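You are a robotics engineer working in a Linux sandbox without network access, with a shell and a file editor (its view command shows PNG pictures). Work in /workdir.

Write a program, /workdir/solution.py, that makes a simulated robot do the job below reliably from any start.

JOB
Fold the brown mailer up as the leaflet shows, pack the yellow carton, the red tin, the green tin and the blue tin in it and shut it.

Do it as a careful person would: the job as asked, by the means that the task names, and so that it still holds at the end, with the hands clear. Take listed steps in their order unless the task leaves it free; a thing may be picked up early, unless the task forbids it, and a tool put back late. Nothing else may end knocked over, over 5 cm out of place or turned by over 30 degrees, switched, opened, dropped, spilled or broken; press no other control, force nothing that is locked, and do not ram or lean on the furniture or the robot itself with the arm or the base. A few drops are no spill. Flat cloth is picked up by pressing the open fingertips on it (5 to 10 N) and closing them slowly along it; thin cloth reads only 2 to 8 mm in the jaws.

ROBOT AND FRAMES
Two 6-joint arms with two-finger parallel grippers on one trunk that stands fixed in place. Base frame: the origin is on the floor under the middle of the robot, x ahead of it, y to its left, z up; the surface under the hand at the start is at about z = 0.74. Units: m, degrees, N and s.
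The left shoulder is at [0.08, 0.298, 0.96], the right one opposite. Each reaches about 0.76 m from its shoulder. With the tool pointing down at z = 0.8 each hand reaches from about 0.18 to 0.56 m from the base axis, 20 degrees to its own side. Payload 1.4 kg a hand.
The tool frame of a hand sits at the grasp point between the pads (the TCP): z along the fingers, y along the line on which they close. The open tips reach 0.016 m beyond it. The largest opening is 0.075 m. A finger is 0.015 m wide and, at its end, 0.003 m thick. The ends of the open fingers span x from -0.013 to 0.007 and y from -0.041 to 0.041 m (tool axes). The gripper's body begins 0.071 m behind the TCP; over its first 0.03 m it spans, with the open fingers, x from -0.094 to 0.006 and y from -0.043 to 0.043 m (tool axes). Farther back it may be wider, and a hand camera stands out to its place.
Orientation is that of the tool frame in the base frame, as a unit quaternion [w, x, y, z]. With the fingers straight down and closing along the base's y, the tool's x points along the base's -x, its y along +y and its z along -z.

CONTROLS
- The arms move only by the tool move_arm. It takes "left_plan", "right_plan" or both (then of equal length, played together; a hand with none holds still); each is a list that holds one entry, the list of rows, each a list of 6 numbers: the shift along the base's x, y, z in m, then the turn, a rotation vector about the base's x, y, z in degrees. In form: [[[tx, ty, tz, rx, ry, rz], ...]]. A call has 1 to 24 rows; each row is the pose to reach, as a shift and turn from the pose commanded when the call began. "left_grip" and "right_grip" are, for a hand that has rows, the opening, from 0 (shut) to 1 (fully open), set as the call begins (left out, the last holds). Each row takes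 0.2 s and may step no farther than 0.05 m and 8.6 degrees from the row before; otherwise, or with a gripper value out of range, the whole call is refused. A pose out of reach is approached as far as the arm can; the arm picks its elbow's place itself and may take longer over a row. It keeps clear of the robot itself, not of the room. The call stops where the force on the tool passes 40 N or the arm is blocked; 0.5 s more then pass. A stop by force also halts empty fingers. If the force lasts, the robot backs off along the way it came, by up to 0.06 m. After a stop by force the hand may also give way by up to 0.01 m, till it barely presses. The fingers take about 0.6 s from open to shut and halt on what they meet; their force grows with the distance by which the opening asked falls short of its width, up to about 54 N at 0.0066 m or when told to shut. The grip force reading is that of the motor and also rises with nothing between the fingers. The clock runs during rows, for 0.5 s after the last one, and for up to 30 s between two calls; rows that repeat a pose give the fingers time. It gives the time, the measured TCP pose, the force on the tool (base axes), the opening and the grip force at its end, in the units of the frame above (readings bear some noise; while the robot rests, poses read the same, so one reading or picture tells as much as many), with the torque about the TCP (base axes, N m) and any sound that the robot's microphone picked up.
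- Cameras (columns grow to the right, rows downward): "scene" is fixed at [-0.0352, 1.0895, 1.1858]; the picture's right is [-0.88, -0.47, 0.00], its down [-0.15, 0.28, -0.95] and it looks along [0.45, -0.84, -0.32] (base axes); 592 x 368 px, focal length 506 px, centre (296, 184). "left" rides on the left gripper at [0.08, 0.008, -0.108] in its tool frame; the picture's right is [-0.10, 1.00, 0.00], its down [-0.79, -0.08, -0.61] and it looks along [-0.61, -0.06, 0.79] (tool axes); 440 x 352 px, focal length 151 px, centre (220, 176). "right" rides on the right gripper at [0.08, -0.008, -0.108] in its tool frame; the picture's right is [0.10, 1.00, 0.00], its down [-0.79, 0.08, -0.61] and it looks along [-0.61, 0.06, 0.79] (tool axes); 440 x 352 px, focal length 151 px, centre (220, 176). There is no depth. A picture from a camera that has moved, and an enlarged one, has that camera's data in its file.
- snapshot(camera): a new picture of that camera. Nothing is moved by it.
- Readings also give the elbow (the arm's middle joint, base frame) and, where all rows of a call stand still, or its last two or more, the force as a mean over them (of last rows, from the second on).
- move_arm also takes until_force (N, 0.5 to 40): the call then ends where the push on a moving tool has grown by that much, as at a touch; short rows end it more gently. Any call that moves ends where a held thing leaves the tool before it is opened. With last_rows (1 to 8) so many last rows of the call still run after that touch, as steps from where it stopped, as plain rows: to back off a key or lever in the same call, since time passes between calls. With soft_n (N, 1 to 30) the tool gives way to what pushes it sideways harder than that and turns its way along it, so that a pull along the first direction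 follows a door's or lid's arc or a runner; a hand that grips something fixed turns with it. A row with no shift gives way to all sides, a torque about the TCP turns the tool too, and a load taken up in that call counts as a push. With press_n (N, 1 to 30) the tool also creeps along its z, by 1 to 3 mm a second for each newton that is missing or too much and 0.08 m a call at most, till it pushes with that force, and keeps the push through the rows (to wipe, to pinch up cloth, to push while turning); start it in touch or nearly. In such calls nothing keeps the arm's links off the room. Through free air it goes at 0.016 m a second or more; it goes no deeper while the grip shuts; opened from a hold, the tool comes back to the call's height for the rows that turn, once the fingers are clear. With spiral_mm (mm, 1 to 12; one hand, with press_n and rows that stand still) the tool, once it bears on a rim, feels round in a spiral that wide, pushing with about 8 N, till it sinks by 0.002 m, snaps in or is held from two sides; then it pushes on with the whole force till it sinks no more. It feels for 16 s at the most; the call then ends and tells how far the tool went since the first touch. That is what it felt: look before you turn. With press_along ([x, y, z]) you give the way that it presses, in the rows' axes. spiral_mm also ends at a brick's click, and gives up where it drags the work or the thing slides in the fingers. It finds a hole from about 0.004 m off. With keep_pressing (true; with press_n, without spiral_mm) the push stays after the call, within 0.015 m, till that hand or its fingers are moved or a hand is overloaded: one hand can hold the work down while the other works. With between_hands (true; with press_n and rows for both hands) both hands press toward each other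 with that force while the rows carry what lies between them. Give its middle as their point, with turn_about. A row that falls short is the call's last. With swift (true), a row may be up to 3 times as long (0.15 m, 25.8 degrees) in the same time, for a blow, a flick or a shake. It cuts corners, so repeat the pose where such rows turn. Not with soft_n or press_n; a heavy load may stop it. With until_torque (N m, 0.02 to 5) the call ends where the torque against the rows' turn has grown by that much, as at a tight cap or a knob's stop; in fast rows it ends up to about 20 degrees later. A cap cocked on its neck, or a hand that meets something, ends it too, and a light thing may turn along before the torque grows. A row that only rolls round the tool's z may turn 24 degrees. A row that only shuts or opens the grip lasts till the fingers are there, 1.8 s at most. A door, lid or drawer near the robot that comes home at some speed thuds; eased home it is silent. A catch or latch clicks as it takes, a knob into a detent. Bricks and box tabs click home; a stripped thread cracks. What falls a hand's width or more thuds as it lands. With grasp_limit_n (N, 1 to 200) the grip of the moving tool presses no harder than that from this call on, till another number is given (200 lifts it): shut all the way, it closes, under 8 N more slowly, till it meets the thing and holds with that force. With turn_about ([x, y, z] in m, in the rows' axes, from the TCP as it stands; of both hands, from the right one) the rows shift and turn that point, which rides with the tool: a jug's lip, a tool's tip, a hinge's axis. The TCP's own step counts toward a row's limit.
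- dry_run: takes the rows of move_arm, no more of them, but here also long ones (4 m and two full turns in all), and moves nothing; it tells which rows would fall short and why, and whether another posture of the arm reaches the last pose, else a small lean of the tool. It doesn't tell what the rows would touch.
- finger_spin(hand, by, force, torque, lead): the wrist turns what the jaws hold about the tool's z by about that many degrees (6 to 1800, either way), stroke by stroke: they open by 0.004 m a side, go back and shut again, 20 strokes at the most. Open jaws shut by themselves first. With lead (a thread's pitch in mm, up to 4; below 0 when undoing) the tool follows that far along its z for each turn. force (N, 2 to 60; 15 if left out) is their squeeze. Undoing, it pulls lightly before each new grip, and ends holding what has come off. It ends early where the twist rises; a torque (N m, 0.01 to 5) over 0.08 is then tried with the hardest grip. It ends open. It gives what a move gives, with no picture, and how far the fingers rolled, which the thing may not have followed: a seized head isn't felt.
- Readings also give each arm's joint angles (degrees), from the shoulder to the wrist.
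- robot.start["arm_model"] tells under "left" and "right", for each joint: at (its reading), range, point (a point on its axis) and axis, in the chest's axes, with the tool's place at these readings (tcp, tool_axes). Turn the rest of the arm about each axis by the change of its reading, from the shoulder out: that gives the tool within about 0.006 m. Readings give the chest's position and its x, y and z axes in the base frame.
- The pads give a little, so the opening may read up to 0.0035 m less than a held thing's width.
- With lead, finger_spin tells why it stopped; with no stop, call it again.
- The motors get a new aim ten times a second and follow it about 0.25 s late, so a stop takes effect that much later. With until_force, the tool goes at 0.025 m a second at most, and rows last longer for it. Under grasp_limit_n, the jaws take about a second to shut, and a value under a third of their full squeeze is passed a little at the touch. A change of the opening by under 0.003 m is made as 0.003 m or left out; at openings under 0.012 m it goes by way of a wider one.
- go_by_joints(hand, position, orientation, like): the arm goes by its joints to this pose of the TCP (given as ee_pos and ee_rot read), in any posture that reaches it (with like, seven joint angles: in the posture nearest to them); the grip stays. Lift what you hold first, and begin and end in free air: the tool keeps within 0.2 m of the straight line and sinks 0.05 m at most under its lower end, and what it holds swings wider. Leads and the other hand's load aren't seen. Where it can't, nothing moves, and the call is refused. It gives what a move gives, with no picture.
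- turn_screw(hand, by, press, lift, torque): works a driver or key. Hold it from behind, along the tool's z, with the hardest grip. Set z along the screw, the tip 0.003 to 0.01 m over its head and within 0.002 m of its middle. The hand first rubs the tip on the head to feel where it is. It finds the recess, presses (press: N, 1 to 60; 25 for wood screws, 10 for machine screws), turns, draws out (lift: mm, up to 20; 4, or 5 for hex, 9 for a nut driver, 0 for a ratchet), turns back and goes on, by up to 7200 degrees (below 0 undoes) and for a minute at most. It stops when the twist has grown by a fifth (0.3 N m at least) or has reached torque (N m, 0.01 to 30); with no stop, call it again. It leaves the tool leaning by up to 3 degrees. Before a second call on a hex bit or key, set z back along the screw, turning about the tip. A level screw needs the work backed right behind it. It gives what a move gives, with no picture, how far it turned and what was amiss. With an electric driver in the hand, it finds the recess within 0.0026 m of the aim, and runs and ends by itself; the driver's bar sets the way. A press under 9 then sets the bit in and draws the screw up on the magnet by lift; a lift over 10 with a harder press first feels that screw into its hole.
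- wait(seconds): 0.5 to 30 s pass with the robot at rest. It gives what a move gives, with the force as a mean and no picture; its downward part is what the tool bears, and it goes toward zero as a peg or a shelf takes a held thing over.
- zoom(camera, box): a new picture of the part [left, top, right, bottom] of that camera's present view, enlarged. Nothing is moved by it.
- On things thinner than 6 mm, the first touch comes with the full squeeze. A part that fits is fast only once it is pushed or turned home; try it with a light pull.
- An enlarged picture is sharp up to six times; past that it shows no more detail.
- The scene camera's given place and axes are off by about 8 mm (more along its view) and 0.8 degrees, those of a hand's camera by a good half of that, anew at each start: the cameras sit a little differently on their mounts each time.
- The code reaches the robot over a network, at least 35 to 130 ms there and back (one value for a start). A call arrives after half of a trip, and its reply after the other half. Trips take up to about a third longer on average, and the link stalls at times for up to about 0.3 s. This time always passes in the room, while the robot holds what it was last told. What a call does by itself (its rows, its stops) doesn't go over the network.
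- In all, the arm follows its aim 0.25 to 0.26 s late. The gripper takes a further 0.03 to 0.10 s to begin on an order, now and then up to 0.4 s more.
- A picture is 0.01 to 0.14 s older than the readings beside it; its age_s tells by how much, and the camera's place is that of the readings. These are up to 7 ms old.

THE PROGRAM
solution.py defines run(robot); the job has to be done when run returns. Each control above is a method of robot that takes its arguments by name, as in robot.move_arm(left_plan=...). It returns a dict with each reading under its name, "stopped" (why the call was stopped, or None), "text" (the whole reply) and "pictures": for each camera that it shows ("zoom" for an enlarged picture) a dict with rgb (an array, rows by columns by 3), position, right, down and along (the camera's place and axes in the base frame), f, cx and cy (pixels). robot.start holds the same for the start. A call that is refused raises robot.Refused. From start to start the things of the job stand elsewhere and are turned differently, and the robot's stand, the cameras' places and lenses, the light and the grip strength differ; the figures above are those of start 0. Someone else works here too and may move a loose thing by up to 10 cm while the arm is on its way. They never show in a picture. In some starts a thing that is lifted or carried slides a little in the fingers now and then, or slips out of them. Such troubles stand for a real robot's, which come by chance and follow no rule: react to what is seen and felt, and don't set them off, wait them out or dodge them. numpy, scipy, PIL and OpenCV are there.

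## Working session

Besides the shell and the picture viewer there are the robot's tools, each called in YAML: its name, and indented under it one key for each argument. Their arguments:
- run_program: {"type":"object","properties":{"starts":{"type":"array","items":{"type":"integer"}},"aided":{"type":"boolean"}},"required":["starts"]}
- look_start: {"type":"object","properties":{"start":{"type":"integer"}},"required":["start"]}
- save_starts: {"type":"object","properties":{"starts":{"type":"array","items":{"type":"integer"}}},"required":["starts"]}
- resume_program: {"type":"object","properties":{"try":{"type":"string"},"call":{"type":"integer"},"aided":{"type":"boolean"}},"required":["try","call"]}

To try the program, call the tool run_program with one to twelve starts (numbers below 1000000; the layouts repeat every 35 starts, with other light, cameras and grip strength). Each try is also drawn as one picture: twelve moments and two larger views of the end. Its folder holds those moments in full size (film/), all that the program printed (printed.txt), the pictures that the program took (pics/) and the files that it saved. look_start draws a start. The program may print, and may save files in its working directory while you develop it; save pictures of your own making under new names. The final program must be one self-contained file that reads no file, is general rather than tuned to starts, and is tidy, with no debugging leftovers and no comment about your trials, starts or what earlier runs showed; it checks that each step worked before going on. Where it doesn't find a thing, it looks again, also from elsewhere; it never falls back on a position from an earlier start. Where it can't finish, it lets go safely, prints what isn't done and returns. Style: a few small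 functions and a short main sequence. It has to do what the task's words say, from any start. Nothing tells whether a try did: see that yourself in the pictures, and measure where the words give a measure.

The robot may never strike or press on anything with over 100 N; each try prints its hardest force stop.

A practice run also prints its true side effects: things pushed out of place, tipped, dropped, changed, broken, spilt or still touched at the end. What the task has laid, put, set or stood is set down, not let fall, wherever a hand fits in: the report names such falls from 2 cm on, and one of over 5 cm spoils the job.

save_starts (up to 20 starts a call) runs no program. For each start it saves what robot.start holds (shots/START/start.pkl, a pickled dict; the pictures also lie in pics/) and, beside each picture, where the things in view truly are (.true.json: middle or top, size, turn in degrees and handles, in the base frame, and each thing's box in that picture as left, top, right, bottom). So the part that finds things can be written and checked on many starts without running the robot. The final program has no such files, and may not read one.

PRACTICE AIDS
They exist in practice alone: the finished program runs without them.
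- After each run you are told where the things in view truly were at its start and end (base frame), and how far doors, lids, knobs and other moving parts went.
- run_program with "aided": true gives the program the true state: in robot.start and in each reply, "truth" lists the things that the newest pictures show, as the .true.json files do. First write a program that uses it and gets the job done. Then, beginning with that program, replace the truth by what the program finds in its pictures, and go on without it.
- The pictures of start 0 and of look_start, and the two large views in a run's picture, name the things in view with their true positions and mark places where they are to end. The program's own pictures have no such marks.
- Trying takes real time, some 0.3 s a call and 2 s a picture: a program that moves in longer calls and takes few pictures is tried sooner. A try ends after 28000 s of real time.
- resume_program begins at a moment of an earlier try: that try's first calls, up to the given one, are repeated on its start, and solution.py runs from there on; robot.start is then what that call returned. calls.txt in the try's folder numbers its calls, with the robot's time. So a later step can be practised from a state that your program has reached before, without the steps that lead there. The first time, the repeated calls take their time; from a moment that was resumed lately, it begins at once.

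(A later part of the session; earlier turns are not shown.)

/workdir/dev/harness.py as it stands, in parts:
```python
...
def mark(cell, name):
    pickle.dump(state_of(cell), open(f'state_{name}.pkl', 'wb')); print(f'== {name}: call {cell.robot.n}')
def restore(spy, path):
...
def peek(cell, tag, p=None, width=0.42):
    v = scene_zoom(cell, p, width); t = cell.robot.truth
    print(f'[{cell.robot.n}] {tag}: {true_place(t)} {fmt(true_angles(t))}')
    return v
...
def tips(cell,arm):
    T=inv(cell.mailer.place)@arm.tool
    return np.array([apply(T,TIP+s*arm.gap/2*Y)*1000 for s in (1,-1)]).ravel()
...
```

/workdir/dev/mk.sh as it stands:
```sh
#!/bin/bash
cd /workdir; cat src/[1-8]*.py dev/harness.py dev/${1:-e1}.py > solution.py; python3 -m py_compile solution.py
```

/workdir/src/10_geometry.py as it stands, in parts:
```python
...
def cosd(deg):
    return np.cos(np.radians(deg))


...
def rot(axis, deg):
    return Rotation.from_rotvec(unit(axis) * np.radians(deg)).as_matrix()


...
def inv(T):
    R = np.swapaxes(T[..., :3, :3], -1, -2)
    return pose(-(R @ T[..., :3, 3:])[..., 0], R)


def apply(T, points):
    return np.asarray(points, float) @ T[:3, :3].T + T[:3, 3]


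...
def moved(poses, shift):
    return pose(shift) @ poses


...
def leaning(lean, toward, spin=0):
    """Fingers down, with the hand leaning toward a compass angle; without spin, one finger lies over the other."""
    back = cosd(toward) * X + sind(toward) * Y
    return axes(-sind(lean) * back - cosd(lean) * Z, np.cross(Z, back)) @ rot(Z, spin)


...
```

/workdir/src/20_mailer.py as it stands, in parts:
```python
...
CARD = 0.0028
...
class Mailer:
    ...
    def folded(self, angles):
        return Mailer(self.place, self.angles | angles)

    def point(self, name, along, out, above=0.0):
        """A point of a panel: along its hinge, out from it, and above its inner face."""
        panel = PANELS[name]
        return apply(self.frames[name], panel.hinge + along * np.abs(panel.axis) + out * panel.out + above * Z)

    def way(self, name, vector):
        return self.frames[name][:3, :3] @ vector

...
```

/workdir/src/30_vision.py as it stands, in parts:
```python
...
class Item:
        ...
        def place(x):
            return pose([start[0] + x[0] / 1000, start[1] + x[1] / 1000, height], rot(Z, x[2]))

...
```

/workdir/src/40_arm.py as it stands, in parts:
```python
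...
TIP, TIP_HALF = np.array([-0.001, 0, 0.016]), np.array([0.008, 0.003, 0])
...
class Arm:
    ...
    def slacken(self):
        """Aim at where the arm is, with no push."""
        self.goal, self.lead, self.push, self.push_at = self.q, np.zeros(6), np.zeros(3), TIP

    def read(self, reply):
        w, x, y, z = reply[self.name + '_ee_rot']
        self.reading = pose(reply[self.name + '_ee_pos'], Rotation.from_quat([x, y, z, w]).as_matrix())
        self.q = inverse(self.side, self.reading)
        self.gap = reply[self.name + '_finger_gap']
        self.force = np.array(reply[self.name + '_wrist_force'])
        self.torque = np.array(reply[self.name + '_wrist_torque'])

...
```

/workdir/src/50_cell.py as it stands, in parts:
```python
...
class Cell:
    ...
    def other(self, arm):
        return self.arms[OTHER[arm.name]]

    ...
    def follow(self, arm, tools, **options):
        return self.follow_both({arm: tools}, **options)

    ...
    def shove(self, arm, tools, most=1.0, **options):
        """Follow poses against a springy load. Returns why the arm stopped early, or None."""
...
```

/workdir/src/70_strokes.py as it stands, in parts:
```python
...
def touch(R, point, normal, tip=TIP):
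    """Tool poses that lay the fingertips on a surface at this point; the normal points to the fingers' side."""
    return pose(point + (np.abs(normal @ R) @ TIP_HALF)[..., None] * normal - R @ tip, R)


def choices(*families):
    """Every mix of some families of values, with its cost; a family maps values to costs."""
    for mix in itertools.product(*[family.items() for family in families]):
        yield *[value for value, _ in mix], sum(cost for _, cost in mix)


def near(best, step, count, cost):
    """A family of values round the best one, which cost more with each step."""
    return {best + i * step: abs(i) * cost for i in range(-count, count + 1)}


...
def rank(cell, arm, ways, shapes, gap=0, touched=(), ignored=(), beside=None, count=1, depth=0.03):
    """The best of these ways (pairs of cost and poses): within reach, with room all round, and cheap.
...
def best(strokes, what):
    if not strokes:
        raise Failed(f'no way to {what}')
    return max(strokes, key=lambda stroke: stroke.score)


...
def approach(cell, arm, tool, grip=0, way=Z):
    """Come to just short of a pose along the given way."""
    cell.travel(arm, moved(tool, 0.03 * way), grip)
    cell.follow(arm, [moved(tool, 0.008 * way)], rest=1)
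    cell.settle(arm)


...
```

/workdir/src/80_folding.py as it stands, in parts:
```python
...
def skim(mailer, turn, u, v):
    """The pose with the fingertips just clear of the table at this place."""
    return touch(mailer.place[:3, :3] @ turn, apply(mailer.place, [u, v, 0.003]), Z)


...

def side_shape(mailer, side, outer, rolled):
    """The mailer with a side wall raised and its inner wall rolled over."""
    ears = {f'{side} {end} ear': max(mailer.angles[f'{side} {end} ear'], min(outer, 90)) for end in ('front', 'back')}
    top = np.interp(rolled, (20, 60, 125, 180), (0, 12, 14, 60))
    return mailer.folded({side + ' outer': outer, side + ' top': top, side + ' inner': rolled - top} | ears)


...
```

View /tmp/a.png

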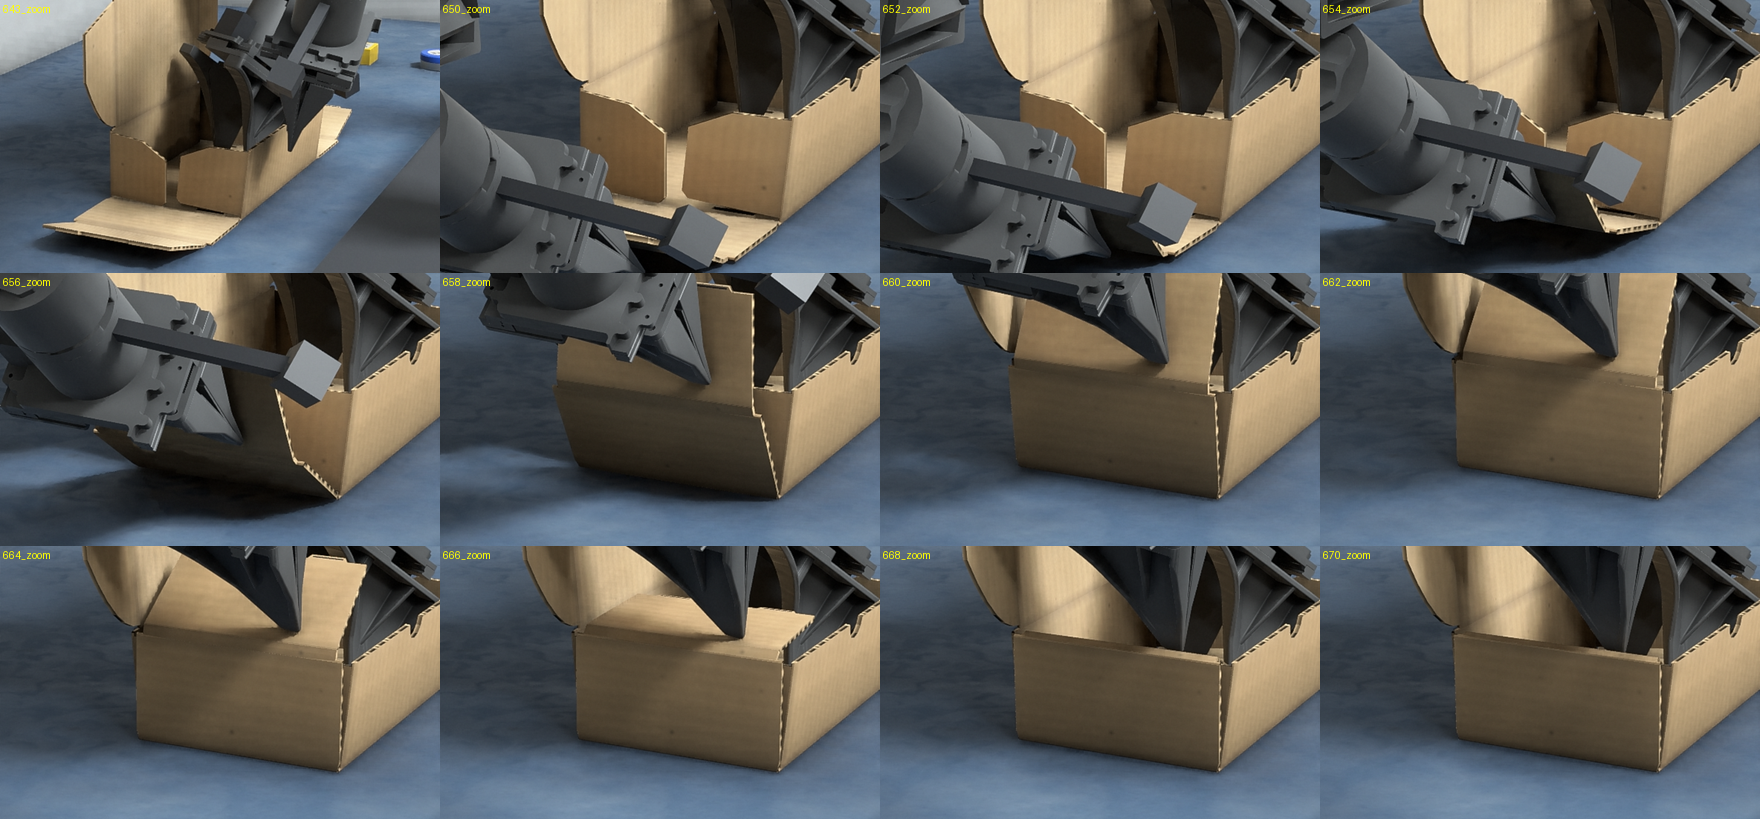

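```bash
cd /workdir && python3 - <<'EOF'
p='/workdir/src/80_folding.py'; s=open(p).read()
a=s.index("def side_shape"); 
s=s[:a]+'''# Rolling a side wall over, step by step: the angles of its outer, top and inner creases, how far from the inner crease
# the fingertip touches (mm), the hand's lean, where the other fingertip is (mm from the middle), and the push (N).
ROLL = np.array([(15, 4, 34, 9, 54, 0, 0), (35, 4, 30, 9, 50, 0, 0), (60, 4, 28, 9, 44, 152, 0), (80, 4, 28, 9, 38, 134, 0),
                 (90, 8, 32, 9, 34, 128, 4), (90, 25, 40, 9, 31, 124, 10), (90, 50, 42, 9, 28, 121, 14),
                 (90, 75, 42, 9, 26, 118, 14), (90, 90, 42, 9, 25, 116, 14), (90, 90, 46, 20, 25, 112, 6),
                 (90, 90, 53, 32, 23, 109, 3), (90, 90, 62, 42, 17, 107, 3), (90, 88, 75, 45, 9, 106, 3), (90, 85, 88, 45, 2, 106, 3)])


def side_shape(mailer, side, outer, top, inner):
    ears = {f'{side} {end} ear': max(mailer.angles[f'{side} {end} ear'], outer) for end in ('front', 'back')}
    return mailer.folded({side + ' outer': outer, side + ' top': top, side + ' inner': inner} | ears)


def side_wall_ways(cell, arm):
    """Ways to wedge the fingers under an inner wall, to raise the side, and to roll it over with the jaws astride."""
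    mailer, side, name = cell.mailer, arm.side, arm.name + ' inner'
    shapes = [side_shape(mailer, arm.name, *step[:3]) for step in ROLL]
    points = np.array([shape.point(name, 0, step[3] / 1000, -CARD / 2) for shape, step in zip(shapes, ROLL)])
    gaps = np.maximum(ROLL[:, 5] / 1000 - side * apply(inv(mailer.place), points)[:, 1], 0) / cosd(ROLL[:, 4])
    edge, ways = abs(apply(inv(mailer.place), mailer.point(name, 0, 0.0633))[1]), []
    for along, pitch, cost in choices(near(0, 0.01, 3, 1.5), {0: 0, 7: 1, 14: 2, 21: 3.5, 28: 5}):
        turns = [rot(Y, -pitch * (1 - lean / 54)) @ leaning(lean, side * 90, 90 - 90 * side) for lean in ROLL[:, 4]]
        path = [skim(mailer, turns[0], along, side * v) for v in (edge + 0.008, 0.215, 0.186)]
        path += [touch(mailer.place[:3, :3] @ turn, point + mailer.way('base', along * X), -shape.way(name, Z),
                       TIP - side * (gap / 2 + 0.001 * (gap > 0)) * Y) for shape, point, turn, gap in zip(shapes, points, turns, gaps)]
        ways.append((cost, path))
    shapes = [mailer] + [mailer.folded({name: bend}) for bend in (30, 48)] + shapes
    return rank(cell, arm, ways, shapes, np.r_[0, 0, 0, gaps], [name], depth=0.075, count=3,
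                ignored=[f'{arm.name} {part}' for part in ('outer', 'top', 'front ear', 'back ear')])
'''
open(p,'w').write(s)
EOF
cat > dev/e14.py <<'EOF'
def experiment(spy):
    cell = restore(spy,'/workdir/runs/053_start14/state_upright.pkl')
    arm=cell.arms['left']; name='left inner'
    p=apply(cell.mailer.place,[0,0.11,0.05])
    def st(tag): print('  ',tips(cell,arm),arm.force,cell.other(arm).force,f'{arm.gap*1000:.1f}'); peek(cell,tag,p,0.25)
    s=best(side_wall_ways(cell,arm),'side'); print(s.score,s.gaps*1000)
    approach(cell,arm,s.tools[0]); cell.shove(arm,s.tools[1:3],0.5,pace=0.006)
    for i,(t,g,sh,step) in enumerate(zip(s.tools[3:],s.gaps[3:],s.shapes[3:],ROLL)):
        arm.push=step[6]*sh.way(name,Z); arm.push_at=TIP-arm.side*g/2*Y
        cell.shove(arm,[t],0.6,rest=1,grip=g,grasp_limit_n=20)
        if i>2: st(str(step))
        if i==8: cell.robot.wait(seconds=5); mark(cell,'broken')
    mark(cell,'wrapped')
    arm.slacken()
    cell.follow(arm,[t],grip=0,rest=5,grasp_limit_n=20); st('squeezed')
    cell.follow(arm,[moved(t,-0.004*Z)],rest=2); st('down')
    cell.follow(arm,[t],grip=0.03,rest=3,grasp_limit_n=200); st('eased')
    cell.follow(arm,[moved(t,0.06*Z)],grip=0.05,rest=1); st('up')
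    mark(cell,'left')
EOF
dev/mk.sh e14
```

```text
(no output)
```

resume_program:
  try: "053_start14"
  call: 577
  aided: true

```text
start 14: the program ran to its end; ended at 1006 s after 40 calls; force stops 0; side effects: mailer is still touched; mailer left inner is still touched; mailer front is still touched; picture: runs/061_start14/film.png
truly, at the start (base frame, m): brown mailer middle [0.372, 0.043, 0.741], turned -92.0 degrees; yellow carton middle [0.529, -0.175, 0.751], turned -54.0 degrees; brown mailer inside top [0.376, 0.043, 0.743], turned -92.0 degrees; red tin middle [0.313, 0.359, 0.75], turned 120.0 degrees; green tin middle [0.526, 0.245, 0.75], turned -123.0 degrees; blue tin middle [0.27, -0.25, 0.75], turned -76.0 degrees; brown mailer right front ear middle [0.272, -0.082, 0.741], turned to -0.0 degrees (shut 90.0, open 0.0); brown mailer right outer wall middle [0.367, -0.093, 0.741], turned to 0.0 degrees (shut 90.0, open 0.0); brown mailer front wall middle [0.276, 0.047, 0.741], turned to 0.0 degrees (shut 90.0, open 0.0); brown mailer right wall top middle [0.365, -0.129, 0.741], turned to 0.0 degrees (shut 90.0, open 0.0); brown mailer right inner wall middle [0.364, -0.164, 0.741], turned to 0.0 degrees (shut 90.0, open 0.0); brown mailer left front ear middle [0.282, 0.175, 0.741], turned to -0.0 degrees (shut 90.0, open 0.0); brown mailer left outer wall middle [0.378, 0.179, 0.741], turned to 0.0 degrees (shut 90.0, open 0.0); brown mailer left wall top middle [0.379, 0.215, 0.741], turned to 0.0 degrees (shut 90.0, open 0.0); brown mailer right back ear middle [0.462, -0.089, 0.741], turned to 0.0 degrees (shut 90.0, open 0.0); brown mailer left inner wall middle [0.381, 0.25, 0.741], turned to 0.0 degrees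 (shut 90.0, open 0.0)
truly, at the end (base frame, m): brown mailer middle [0.399, -0.054, 0.741], turned -92.0 degrees; yellow carton middle [0.427, -0.598, 0.751], turned 0.0 degrees; brown mailer inside top [0.403, -0.054, 0.743], turned -92.0 degrees; red tin middle [0.313, 0.359, 0.75], turned 120.0 degrees; green tin middle [0.422, 0.448, 0.75], turned 90.0 degrees; blue tin middle [0.305, -0.603, 0.75], turned 32.0 degrees; brown mailer left inner wall middle [0.402, 0.048, 0.813], turned to 74.9 degrees (shut 90.0, open 0.0); brown mailer left front ear middle [0.363, 0.049, 0.775], turned to 84.8 degrees (shut 90.0, open 0.0); brown mailer left wall top middle [0.403, 0.079, 0.803], turned to 30.4 degrees (shut 90.0, open 0.0); brown mailer right front ear middle [0.357, -0.156, 0.775], turned to 83.4 degrees (shut 90.0, open 0.0); brown mailer front wall middle [0.332, -0.052, 0.774], turned to 84.1 degrees (shut 90.0, open 0.0); brown mailer right back ear middle [0.434, -0.157, 0.775], turned to 85.9 degrees (shut 90.0, open 0.0); brown mailer left outer wall middle [0.402, 0.064, 0.77], turned to 62.3 degrees (shut 90.0, open 0.0); brown mailer back wall middle [0.466, -0.056, 0.774], turned to 84.8 degrees (shut 90.0, open 0.0); brown mailer right outer wall middle [0.395, -0.19, 0.742], turned to 0.1 degrees (shut 90.0, open 0.0); brown mailer left back ear middle [0.44, 0.047, 0.775], turned to 85.2 degrees (shut 90.0, open 0.0)
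truly, parts that move: brown mailer right front ear turns from 90 (shut) to 0 (open) degrees: -0 at the start, -0 to 83.5 on the way, 83.4 at the end; brown mailer right outer wall turns from 90 (shut) to 0 (open) degrees: 0 at the start, 0 to 0.1 on the way, 0.1 at the end; brown mailer front wall turns from 90 (shut) to 0 (open) degrees: 0 at the start, 0 to 84.2 on the way, 84.1 at the end; brown mailer right wall top turns from 90 (shut) to 0 (open) degrees: 0 at the start, -1.1 to 0 on the way, -1.1 at the end; brown mailer right inner wall turns from 90 (shut) to 0 (open) degrees: 0 at the start, 0 to 0 on the way, 0 at the end; brown mailer left front ear turns from 90 (shut) to 0 (open) degrees: -0 at the start, -0 to 90.1 on the way, 84.8 at the end; brown mailer left outer wall turns from 90 (shut) to 0 (open) degrees: 0 at the start, 0 to 90.5 on the way, 62.3 at the end; brown mailer left wall top turns from 90 (shut) to 0 (open) degrees: 0 at the start, 0 to 59 on the way, 30.4 at the end
90 LI=46 LO=90 RFE=83 front=84 RBE=86 back=85 LBE=90
   [-28.9 125.2  55.3 -31.   92.2  72.6] [-2.9  1.1  8.6] [-3.1 -1.6 22.4] 37.3
[594] [ 90  50  42   9  28 121  14]: [399. -54.  -2. 741.   0.] LT=23 LFE=90 LI=62 LO=90 RFE=83 front=84 RBE=86 back=85 LBE=90
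   [-30.  127.5  49.7 -31.4  96.5  62.8] [-2.1  1.6  8.8] [-2.3 -1.1 22.5] 33.7
[596] [ 90  75  42   9  26 118  14]: [399. -54.  -2. 741.   0.] LT=43 LFE=89 LO=84 LI=88 RFE=83 front=84 RBE=86 LBE=89 back=85
   [-30.6 121.1  47.8 -32.   92.7  60. ] [ 0.6 -0.2  7.9] [-3.2 -2.4 24.1] 31.0
[598] [ 90  90  42   9  25 116  14]: [399. -54.  -2. 741.   0.] LFE=89 LT=42 LI=91 LO=85 RFE=83 front=84 RBE=86 LBE=89 back=85
== broken: call 599
   [-29.  110.2  42.2 -31.   79.3  56.2] [-3.3  2.5  3.8] [-2.4 -1.8 22.6] 34.0
[601] [ 90  90  46  20  25 112   6]: [399. -54.  -2. 741.   0.] LFE=89 LT=38 LI=90 LO=84 RFE=83 front=84 RBE=86 LBE=89 back=85
   [-27.9 104.8  32.2 -29.8  73.2  46.2] [-1.2  2.7  6.3] [-2.4 -2.2 22.2] 34.6
[603] [ 90  90  53  32  23 109   3]: [399. -54.  -2. 741.   0.] LFE=90 LT=39 LI=98 LO=90 RFE=83 front=84 LBE=90 RBE=86 back=85
   [-26.5 104.9  21.9 -28.3  74.3  30.9] [-1.9  3.9  4.3] [-3.2 -3.4 22.7] 31.9
[605] [ 90  90  62  42  17 107   3]: [399. -54.  -2. 741.   0.] LFE=90 LI=111 LO=90 LT=39 LBE=90 RFE=83 front=84 RBE=86 back=85
   [-27.  104.4  21.1 -27.8  80.8  24.6] [2.7 2.1 4.1] [-2.8 -2.  23.7] 23.9
[607] [ 90  88  75  45   9 106   3]: [399. -54.  -2. 741.   0.] LFE=90 LI=122 LO=90 LT=40 LBE=90 RFE=83 front=84 RBE=86 back=85
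   [-27.6 103.8  21.9 -27.7  86.9  22.5] [-1.9  5.2  2. ] [-3.5 -3.1 23.1] 16.9
[609] [ 90  85  88  45   2 106   3]: [399. -54.  -2. 741.   0.] LFE=90 LI=125 LO=90 LT=44 RFE=83 LBE=90 front=84 RBE=86 back=85
== wrapped: call 609
   [-27.3 103.8  22.5 -27.3  95.   22.6] [-1.4  3.5  0.2] [-2.4 -2.8 23.9] 8.8
[611] squeezed: [399. -54.  -2. 741.   0.] LFE=90 LI=122 LO=90 LT=57 RFE=83 LBE=90 front=84 RBE=86 back=85
   [-27.6 104.1  21.4 -27.6  95.5  21.5] [-3.7  5.   4.6] [-2.5 -2.2 22.8] 8.6
[613] down: [399. -54.  -2. 741.   0.] LFE=90 LI=121 LO=90 LT=59 RFE=83 LBE=90 front=84 RBE=86 back=85
   [-27.3 109.4  22.4 -27.5  79.5  23.5] [-0.8  1.2 -0.2] [-3.3 -3.2 22.9] 29.9
[615] eased: [399. -54.  -2. 741.   0.] LFE=89 LI=113 LO=89 LT=47 RFE=83 LBE=90 front=84 RBE=86 back=85
   [-30.5 121.3  80.7 -30.7  71.4  82.3] [ 1.  -0.4 -2.5] [-2.3 -2.2 22.6] 49.9
[617] up: [399. -54.  -2. 741.   0.] LI=75 LFE=85 LT=30 RFE=83 front=84 RBE=86 LO=62 back=85 LBE=85
== left: call 617
```

```bash
cd /workdir && ls && wc -l src/*.py dev/*.py && cat dev/mk.sh && cat dev/e14.py && head -80 runs/061*/printed.txt
```

```text
__pycache__
dev
pics
runs
shots
solution.py
src
start0
   172 src/10_geometry.py
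   113 src/20_mailer.py
   215 src/30_vision.py
   124 src/40_arm.py
   159 src/50_cell.py
   113 src/60_calibrate.py
   163 src/70_strokes.py
    60 src/75_goods.py
   202 src/80_folding.py
    19 dev/an.py
   117 dev/base.py
    23 dev/colors.py
     9 dev/colors2.py
    17 dev/crops.py
    20 dev/e1.py
    18 dev/e10.py
    42 dev/e11.py
    33 dev/e12.py
    27 dev/e13.py
    19 dev/e14.py
    42 dev/e2.py
    33 dev/e3.py
    42 dev/e4.py
    19 dev/e5.py
    15 dev/e6.py
    23 dev/e7.py
     8 dev/e8.py
    20 dev/e9.py
    35 dev/flat.py
    35 dev/fr.py
    32 dev/fr2.py
   121 dev/harness.py
    18 dev/layouts.py
    34 dev/lib.py
    65 dev/rig0.py
    18 dev/sheet.py
    11 dev/t.py
     8 dev/t2.py
    10 dev/tr.py
  2254 total
#!/bin/bash
cd /workdir; cat src/[1-8]*.py dev/harness.py dev/${1:-e1}.py > solution.py; python3 -m py_compile solution.py
def experiment(spy):
    cell = restore(spy,'/workdir/runs/053_start14/state_upright.pkl')
    arm=cell.arms['left']; name='left inner'
    p=apply(cell.mailer.place,[0,0.11,0.05])
    def st(tag): print('  ',tips(cell,arm),arm.force,cell.other(arm).force,f'{arm.gap*1000:.1f}'); peek(cell,tag,p,0.25)
    s=best(side_wall_ways(cell,arm),'side'); print(s.score,s.gaps*1000)
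    approach(cell,arm,s.tools[0]); cell.shove(arm,s.tools[1:3],0.5,pace=0.006)
    for i,(t,g,sh,step) in enumerate(zip(s.tools[3:],s.gaps[3:],s.shapes[3:],ROLL)):
        arm.push=step[6]*sh.way(name,Z); arm.push_at=TIP-arm.side*g/2*Y
        cell.shove(arm,[t],0.6,rest=1,grip=g,grasp_limit_n=20)
        if i>2: st(str(step))
        if i==8: cell.robot.wait(seconds=5); mark(cell,'broken')
    mark(cell,'wrapped')
    arm.slacken()
    cell.follow(arm,[t],grip=0,rest=5,grasp_limit_n=20); st('squeezed')
    cell.follow(arm,[moved(t,-0.004*Z)],rest=2); st('down')
    cell.follow(arm,[t],grip=0.03,rest=3,grasp_limit_n=200); st('eased')
    cell.follow(arm,[moved(t,0.06*Z)],grip=0.05,rest=1); st('up')
    mark(cell,'left')
5.332228351424661 [ 0.   0.   0.   0.   0.  16.9 26.5 36.8 36.5 36.4 33.5 30.1 33.8 35.9 33.1 24.5 16.6]
   [-31.9 134.1  67.  -33.  113.1  83.7] [ 0.7  1.5 -1.4] [-3.9 -2.7 22.5] 26.8
[588] [ 80   4  28   9  38 134   0]: [399. -54.  -2. 741.   0.] LT=4 LI=28 LFE=88 LO=81 RFE=83 front=84 RBE=86 back=85 LBE=88
   [-29.7 126.7  63.1 -31.6  96.5  83.9] [4.  0.5 0.9] [-2.7 -2.  23.5] 36.7
[590] [ 90   8  32   9  34 128   4]: [399. -54.  -2. 741.   0.] LT=7 LI=32 LFE=90 LO=90 RFE=83 front=84 RBE=86 back=85 LBE=90
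   [-29.8 124.8  59.3 -31.5  93.1  78.6] [-2.7  3.2  6.7] [-2.3 -3.1 22.4] 37.1
[592] [ 90  25  40   9  31 124  10]: [399. -54.  -2. 741.   0.] LT=14 LFE=90 LI=46 LO=90 RFE=83 front=84 RBE=86 back=85 LBE=90
   [-28.9 125.2  55.3 -31.   92.2  72.6] [-2.9  1.1  8.6] [-3.1 -1.6 22.4] 37.3
[594] [ 90  50  42   9  28 121  14]: [399. -54.  -2. 741.   0.] LT=23 LFE=90 LI=62 LO=90 RFE=83 front=84 RBE=86 back=85 LBE=90
   [-30.  127.5  49.7 -31.4  96.5  62.8] [-2.1  1.6  8.8] [-2.3 -1.1 22.5] 33.7
[596] [ 90  75  42   9  26 118  14]: [399. -54.  -2. 741.   0.] LT=43 LFE=89 LO=84 LI=88 RFE=83 front=84 RBE=86 LBE=89 back=85
   [-30.6 121.1  47.8 -32.   92.7  60. ] [ 0.6 -0.2  7.9] [-3.2 -2.4 24.1] 31.0
[598] [ 90  90  42   9  25 116  14]: [399. -54.  -2. 741.   0.] LFE=89 LT=42 LI=91 LO=85 RFE=83 front=84 RBE=86 LBE=89 back=85
== broken: call 599
   [-29.  110.2  42.2 -31.   79.3  56.2] [-3.3  2.5  3.8] [-2.4 -1.8 22.6] 34.0
[601] [ 90  90  46  20  25 112   6]: [399. -54.  -2. 741.   0.] LFE=89 LT=38 LI=90 LO=84 RFE=83 front=84 RBE=86 LBE=89 back=85
   [-27.9 104.8  32.2 -29.8  73.2  46.2] [-1.2  2.7  6.3] [-2.4 -2.2 22.2] 34.6
[603] [ 90  90  53  32  23 109   3]: [399. -54.  -2. 741.   0.] LFE=90 LT=39 LI=98 LO=90 RFE=83 front=84 LBE=90 RBE=86 back=85
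   [-26.5 104.9  21.9 -28.3  74.3  30.9] [-1.9  3.9  4.3] [-3.2 -3.4 22.7] 31.9
[605] [ 90  90  62  42  17 107   3]: [399. -54.  -2. 741.   0.] LFE=90 LI=111 LO=90 LT=39 LBE=90 RFE=83 front=84 RBE=86 back=85
   [-27.  104.4  21.1 -27.8  80.8  24.6] [2.7 2.1 4.1] [-2.8 -2.  23.7] 23.9
[607] [ 90  88  75  45   9 106   3]: [399. -54.  -2. 741.   0.] LFE=90 LI=122 LO=90 LT=40 LBE=90 RFE=83 front=84 RBE=86 back=85
   [-27.6 103.8  21.9 -27.7  86.9  22.5] [-1.9  5.2  2. ] [-3.5 -3.1 23.1] 16.9
[609] [ 90  85  88  45   2 106   3]: [399. -54.  -2. 741.   0.] LFE=90 LI=125 LO=90 LT=44 RFE=83 LBE=90 front=84 RBE=86 back=85
== wrapped: call 609
   [-27.3 103.8  22.5 -27.3  95.   22.6] [-1.4  3.5  0.2] [-2.4 -2.8 23.9] 8.8
[611] squeezed: [399. -54.  -2. 741.   0.] LFE=90 LI=122 LO=90 LT=57 RFE=83 LBE=90 front=84 RBE=86 back=85
   [-27.6 104.1  21.4 -27.6  95.5  21.5] [-3.7  5.   4.6] [-2.5 -2.2 22.8] 8.6
[613] down: [399. -54.  -2. 741.   0.] LFE=90 LI=121 LO=90 LT=59 RFE=83 LBE=90 front=84 RBE=86 back=85
   [-27.3 109.4  22.4 -27.5  79.5  23.5] [-0.8  1.2 -0.2] [-3.3 -3.2 22.9] 29.9
[615] eased: [399. -54.  -2. 741.   0.] LFE=89 LI=113 LO=89 LT=47 RFE=83 LBE=90 front=84 RBE=86 back=85
   [-30.5 121.3  80.7 -30.7  71.4  82.3] [ 1.  -0.4 -2.5] [-2.3 -2.2 22.6] 49.9
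[617] up: [399. -54.  -2. 741.   0.] LI=75 LFE=85 LT=30 RFE=83 front=84 RBE=86 LO=62 back=85 LBE=85
== left: call 617
```

```bash
cd /workdir && cat src/10_geometry.py src/20_mailer.py
```

```text
import itertools

import cv2
import numpy as np
from scipy.ndimage import map_coordinates
from scipy.optimize import least_squares
from scipy.spatial.transform import Rotation

SIDE = {'left': 1, 'right': -1}
OTHER = {'left': 'right', 'right': 'left'}
TABLE = 0.74
X, Y, Z = np.eye(3)


class Failed(Exception):
    """A step could not be done."""


# ---------------------------------------------------------------- geometry

def unit(v):
    v = np.asarray(v, float)
    return v / np.maximum(np.linalg.norm(v, axis=-1, keepdims=True), 1e-12)


def dot(a, b):
    return (a * b).sum(-1)


def sind(deg):
    return np.sin(np.radians(deg))


def cosd(deg):
    return np.cos(np.radians(deg))


def angle(y, x):
    return np.degrees(np.arctan2(y, x))


def rot(axis, deg):
    return Rotation.from_rotvec(unit(axis) * np.radians(deg)).as_matrix()


def rotvec(R):
    return Rotation.from_matrix(R).as_rotvec(degrees=True)


def pose(p=(0, 0, 0), R=np.eye(3)):
    p, R = np.asarray(p, float), np.asarray(R, float)
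    T = np.zeros(np.broadcast_shapes(p.shape[:-1], R.shape[:-2]) + (4, 4))
    T[..., :3, :3], T[..., :3, 3], T[..., 3, 3] = R, p, 1
    return T


def small(x):
    """A pose from a shift in mm and a rotation vector in degrees."""
    return pose(np.asarray(x[:3]) / 1000, cv2.Rodrigues(np.radians(np.asarray(x[3:6], float)))[0])


def inv(T):
    R = np.swapaxes(T[..., :3, :3], -1, -2)
    return pose(-(R @ T[..., :3, 3:])[..., 0], R)


def apply(T, points):
    return np.asarray(points, float) @ T[:3, :3].T + T[:3, 3]


def turn_about(point, axis, deg):
    R = cv2.Rodrigues(unit(axis) * np.radians(deg))[0]
    return pose(point - R @ point, R)


def offset(A, B):
    """Shift (m) and turn (degrees) that lead from pose A to pose B."""
    return np.r_[B[:3, 3] - A[:3, 3], rotvec(B[:3, :3] @ A[:3, :3].T)]


def shifted(A, step):
    return pose(A[:3, 3] + step[:3], cv2.Rodrigues(np.radians(step[3:]))[0] @ A[:3, :3])


def distance(A, B):
    step = offset(A, B)
    return np.linalg.norm(step[:3]), np.linalg.norm(step[3:])


def moved(poses, shift):
    return pose(shift) @ poses


def blend(A, B, share):
    return shifted(A, offset(A, B) * share)


def in_steps(rows, shift, turn):
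    """Rows of poses (one for each hand) that lead from the first of these rows through the others in short steps."""
    steps = []
    for last, row in zip(rows, rows[1:]):
        count = int(np.max([np.divide(distance(A, B), (shift, turn)) for A, B in zip(last, row)])) + 1
        steps += [[blend(A, B, (i + 1) / count) for A, B in zip(last, row)] for i in range(count)]
    return np.array(steps)


def on_table(x, y, yaw):
    return pose([x, y, TABLE], rot(Z, yaw))


def axes(z, x_hint):
    z = unit(z)
    x = unit(x_hint - z * dot(z, x_hint)[..., None])
    return np.stack([x, np.cross(z, x), z], -1)


def leaning(lean, toward, spin=0):
    """Fingers down, with the hand leaning toward a compass angle; without spin, one finger lies over the other."""
    back = cosd(toward) * X + sind(toward) * Y
    return axes(-sind(lean) * back - cosd(lean) * Z, np.cross(Z, back)) @ rot(Z, spin)


DOWN = axes(-Z, -X)


# ---------------------------------------------------------------- arm kinematics

UPPER_ARM, FOREARM, FOREARM_BEND, WRIST_LINK = 0.264, 0.2522, 13.78, 0.074
WRIST = np.array([-0.0441, 0, -0.1665])
JOINT_RANGE = np.array([[-148, 173], [-88, 118], [30, 175], [-88, 88], [2, 178], [-118, 118]], float)


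def arm_plane(side, swing):
    heading = -side * swing[..., None]
    return cosd(heading) * X + sind(heading) * Y, cosd(heading) * Y - sind(heading) * X


def forward(side, q):
    """Tool pose, and shoulder, elbow, wrist joint and wrist centre, for joint angles q."""
    out, across = arm_plane(side, q[..., 0])
    pitch = np.cumsum(q[..., 1:4], -1) - [0, FOREARM_BEND, 0]
    links = [sind(pitch[..., i, None]) * out + cosd(pitch[..., i, None]) * Z for i in range(3)]
    joints = [np.array([0.06, 0.3 * side, 0.96]) + 0.02 * out]
    for link, length in zip(links, (UPPER_ARM, FOREARM, WRIST_LINK)):
        joints.append(joints[-1] + length * link)
    z = sind(q[..., 4, None]) * links[2] - side * cosd(q[..., 4, None]) * across
    level = np.cross(across, links[2])
    R = axes(z, cosd(q[..., 5, None]) * level - side * sind(q[..., 5, None]) * np.cross(z, level))
    return pose(joints[-1] - R @ WRIST, R), np.stack(joints, -2)


def inverse(side, T):
    """Joint angles for tool poses T; out of reach shows as an elbow angle below its range."""
    x, z = T[..., :3, 0], T[..., :3, 2]
    wrist = T[..., :3, 3] + T[..., :3, :3] @ WRIST - [0.06, 0.3 * side, 0.96]
    swing = -side * angle(wrist[..., 1], wrist[..., 0])
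    out, across = arm_plane(side, np.asarray(swing))
    link = unit(z - across * dot(z, across)[..., None])
    level = np.cross(across, link)
    joint = wrist - WRIST_LINK * link - 0.02 * out
    bend = (dot(joint, joint) - UPPER_ARM ** 2 - FOREARM ** 2) / (2 * UPPER_ARM * FOREARM)
    elbow = np.degrees(np.arccos(np.clip(bend, -1, 1)))
    lift = angle(dot(joint, out), joint[..., 2]) - angle(FOREARM * sind(elbow), UPPER_ARM + FOREARM * cosd(elbow))
    elbow = elbow + FOREARM_BEND
    pitch = angle(dot(link, out), link[..., 2]) % 360
    return np.stack([swing, lift, elbow, pitch - lift - elbow, angle(dot(z, link), -side * dot(z, across)),
                     angle(-side * dot(x, np.cross(z, level)), dot(x, level))], -1)


def joint_room(q):
    """Degrees left to the nearest joint limit."""
    return np.minimum(q - JOINT_RANGE[:, 0], JOINT_RANGE[:, 1] - q).min(-1)


# ---------------------------------------------------------------- the mailer as a tree of hinged panels

CARD = 0.0028


class Panel:
    """A convex piece of the flat blank (mm; x runs from front to lid, y to the left), hinged along its first edge."""

    def __init__(self, parent, outline, creases=(0,), mirror=(1, 1)):
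        self.parent, self.creases = parent, creases
        self.outline = np.c_[np.array(outline) * mirror / 1000, np.full(len(outline), CARD / 2)]
        self.edges = np.roll(self.outline, -1, 0) - self.outline
        normals = unit(np.cross(self.edges, Z))
        self.normals = normals * np.sign(dot(normals, self.outline - self.outline.mean(0)))[:, None]
        self.hinge = self.outline[:2].mean(0)
        self.out = -self.normals[0]
        self.axis = np.cross(self.out, Z)

    def beyond(self, points):
        """How far points of the flat blank lie outside the outline (negative within)."""
        return (points @ self.normals.T - dot(self.normals, self.outline)).max(-1)


def blank():
    wall = [(64, -100), (64, 100), (128.6, 100), (128.6, -100)]
    ear = [(127.3, 100), (66.8, 100), (67.5, 157), (70, 160.3), (111.5, 160.3), (125.5, 134)]
    tuck = [(253.3, -88), (253.3, 88), (296, 88), (308.5, 82.5), (313.8, 70), (313.8, -70), (308.5, -82.5), (296, -88)]
    wing = [(248.7, 91.6), (130.5, 91.6), (140, 114.6), (160, 133.6), (185, 148.4), (229, 148.4)]
    panels = {
        'base': Panel(None, [(-64, -103.2), (-64, 103.2), (64, 103.2), (64, -103.2)], (0, 1, 2, 3)),
        'front': Panel('base', wall, (0, 1, 3), (-1, 1)),
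        'back': Panel('base', wall, (0, 1, 2, 3)),
        'lid': Panel('back', [(128.6, -91.6), (128.6, 91.6), (253.3, 91.6), (253.3, -91.6)], (0, 1, 2, 3)),
        'tuck': Panel('lid', tuck)}
    for name, s in SIDE.items():
        panels.update({
            name + ' front ear': Panel('front', ear, mirror=(-1, s)),
            name + ' back ear': Panel('back', ear, mirror=(1, s)),
            name + ' wing': Panel('lid', wing, mirror=(1, s)),
            name + ' outer': Panel('base', [(-65.3, 103.2), (65.3, 103.2), (65.3, 168.3), (-65.3, 168.3)], (0, 2), (1, s)),
            name + ' top': Panel(name + ' outer', [(-62, 168.3), (62, 168.3), (62, 175.2), (-62, 175.2)], (0, 2), (1, s)),
            name + ' inner': Panel(name + ' top', [(-61.7, 175.2), (61.7, 175.2), (58.8, 238.5), (-58.8, 238.5)],
                                   mirror=(1, s))})
    return panels


PANELS = blank()
HINGES = list(PANELS)[1:]


def lineage(name):
    return [name] + lineage(PANELS[name].parent) if name != 'base' else []


class Mailer:
    """Where the mailer stands and how far each crease is folded (degrees)."""

    def __init__(self, place, angles=None):
        self.place = place
        self.angles = dict.fromkeys(HINGES, 0.0) | (angles or {})
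        self.frames = {'base': place}
        for name in HINGES:
            panel = PANELS[name]
            self.frames[name] = self.frames[panel.parent] @ turn_about(panel.hinge, panel.axis, self.angles[name])

    def folded(self, angles):
        return Mailer(self.place, self.angles | angles)

    def point(self, name, along, out, above=0.0):
        """A point of a panel: along its hinge, out from it, and above its inner face."""
        panel = PANELS[name]
        return apply(self.frames[name], panel.hinge + along * np.abs(panel.axis) + out * panel.out + above * Z)

    def way(self, name, vector):
        return self.frames[name][:3, :3] @ vector

    def clearance(self, points, names=PANELS):
        """Distance from the points to the nearest of these panels."""
        least = np.full(points.shape[:-1], np.inf)
        for name in names:
            local = apply(inv(self.frames[name]), points)
            least = np.minimum(least, np.hypot(np.maximum(PANELS[name].beyond(local), 0), local[..., 2] - CARD / 2))
        return least - CARD / 2

    def hits(self, eye, points):
        """For each panel, where rays from the eye meet it: 1 at the given points, infinite for a miss."""
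        shares = []
        for name, panel in PANELS.items():
            back = inv(self.frames[name])
            start, ray = apply(back, eye), (points - eye) @ back[:3, :3].T
            share = (CARD / 2 - start[2]) / (ray[:, 2] + 1e-12)
            shares.append(np.where((share > 0) & (panel.beyond(start + share[:, None] * ray) < 0), share, np.inf))
        return np.array(shares).T


def edge_samples():
    """Points along all panel edges: panel number, place, outward normal, and whether the edge is a crease."""
    rows = []
    for number, panel in enumerate(PANELS.values()):
        for i, (start, edge, normal) in enumerate(zip(panel.outline, panel.edges, panel.normals)):
            length = np.linalg.norm(edge)
            for step in np.arange(0.004, length - 0.003, 0.004):
                p = start + edge * step / length
                notch, tab = p[0] < -0.128 and abs(p[1]) < 0.013, abs(p[1]) > 0.238 and 0.019 < abs(p[0]) < 0.05
                if not notch and not tab:
                    rows.append((number, p, normal, i in panel.creases))
    return [np.array(column) for column in zip(*rows)]


EDGE_PANEL, EDGE_POINT, EDGE_NORMAL, EDGE_CREASE = edge_samples()
CARRIES = np.array([[hinge in lineage(name) for hinge in HINGES] for name in PANELS])
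```

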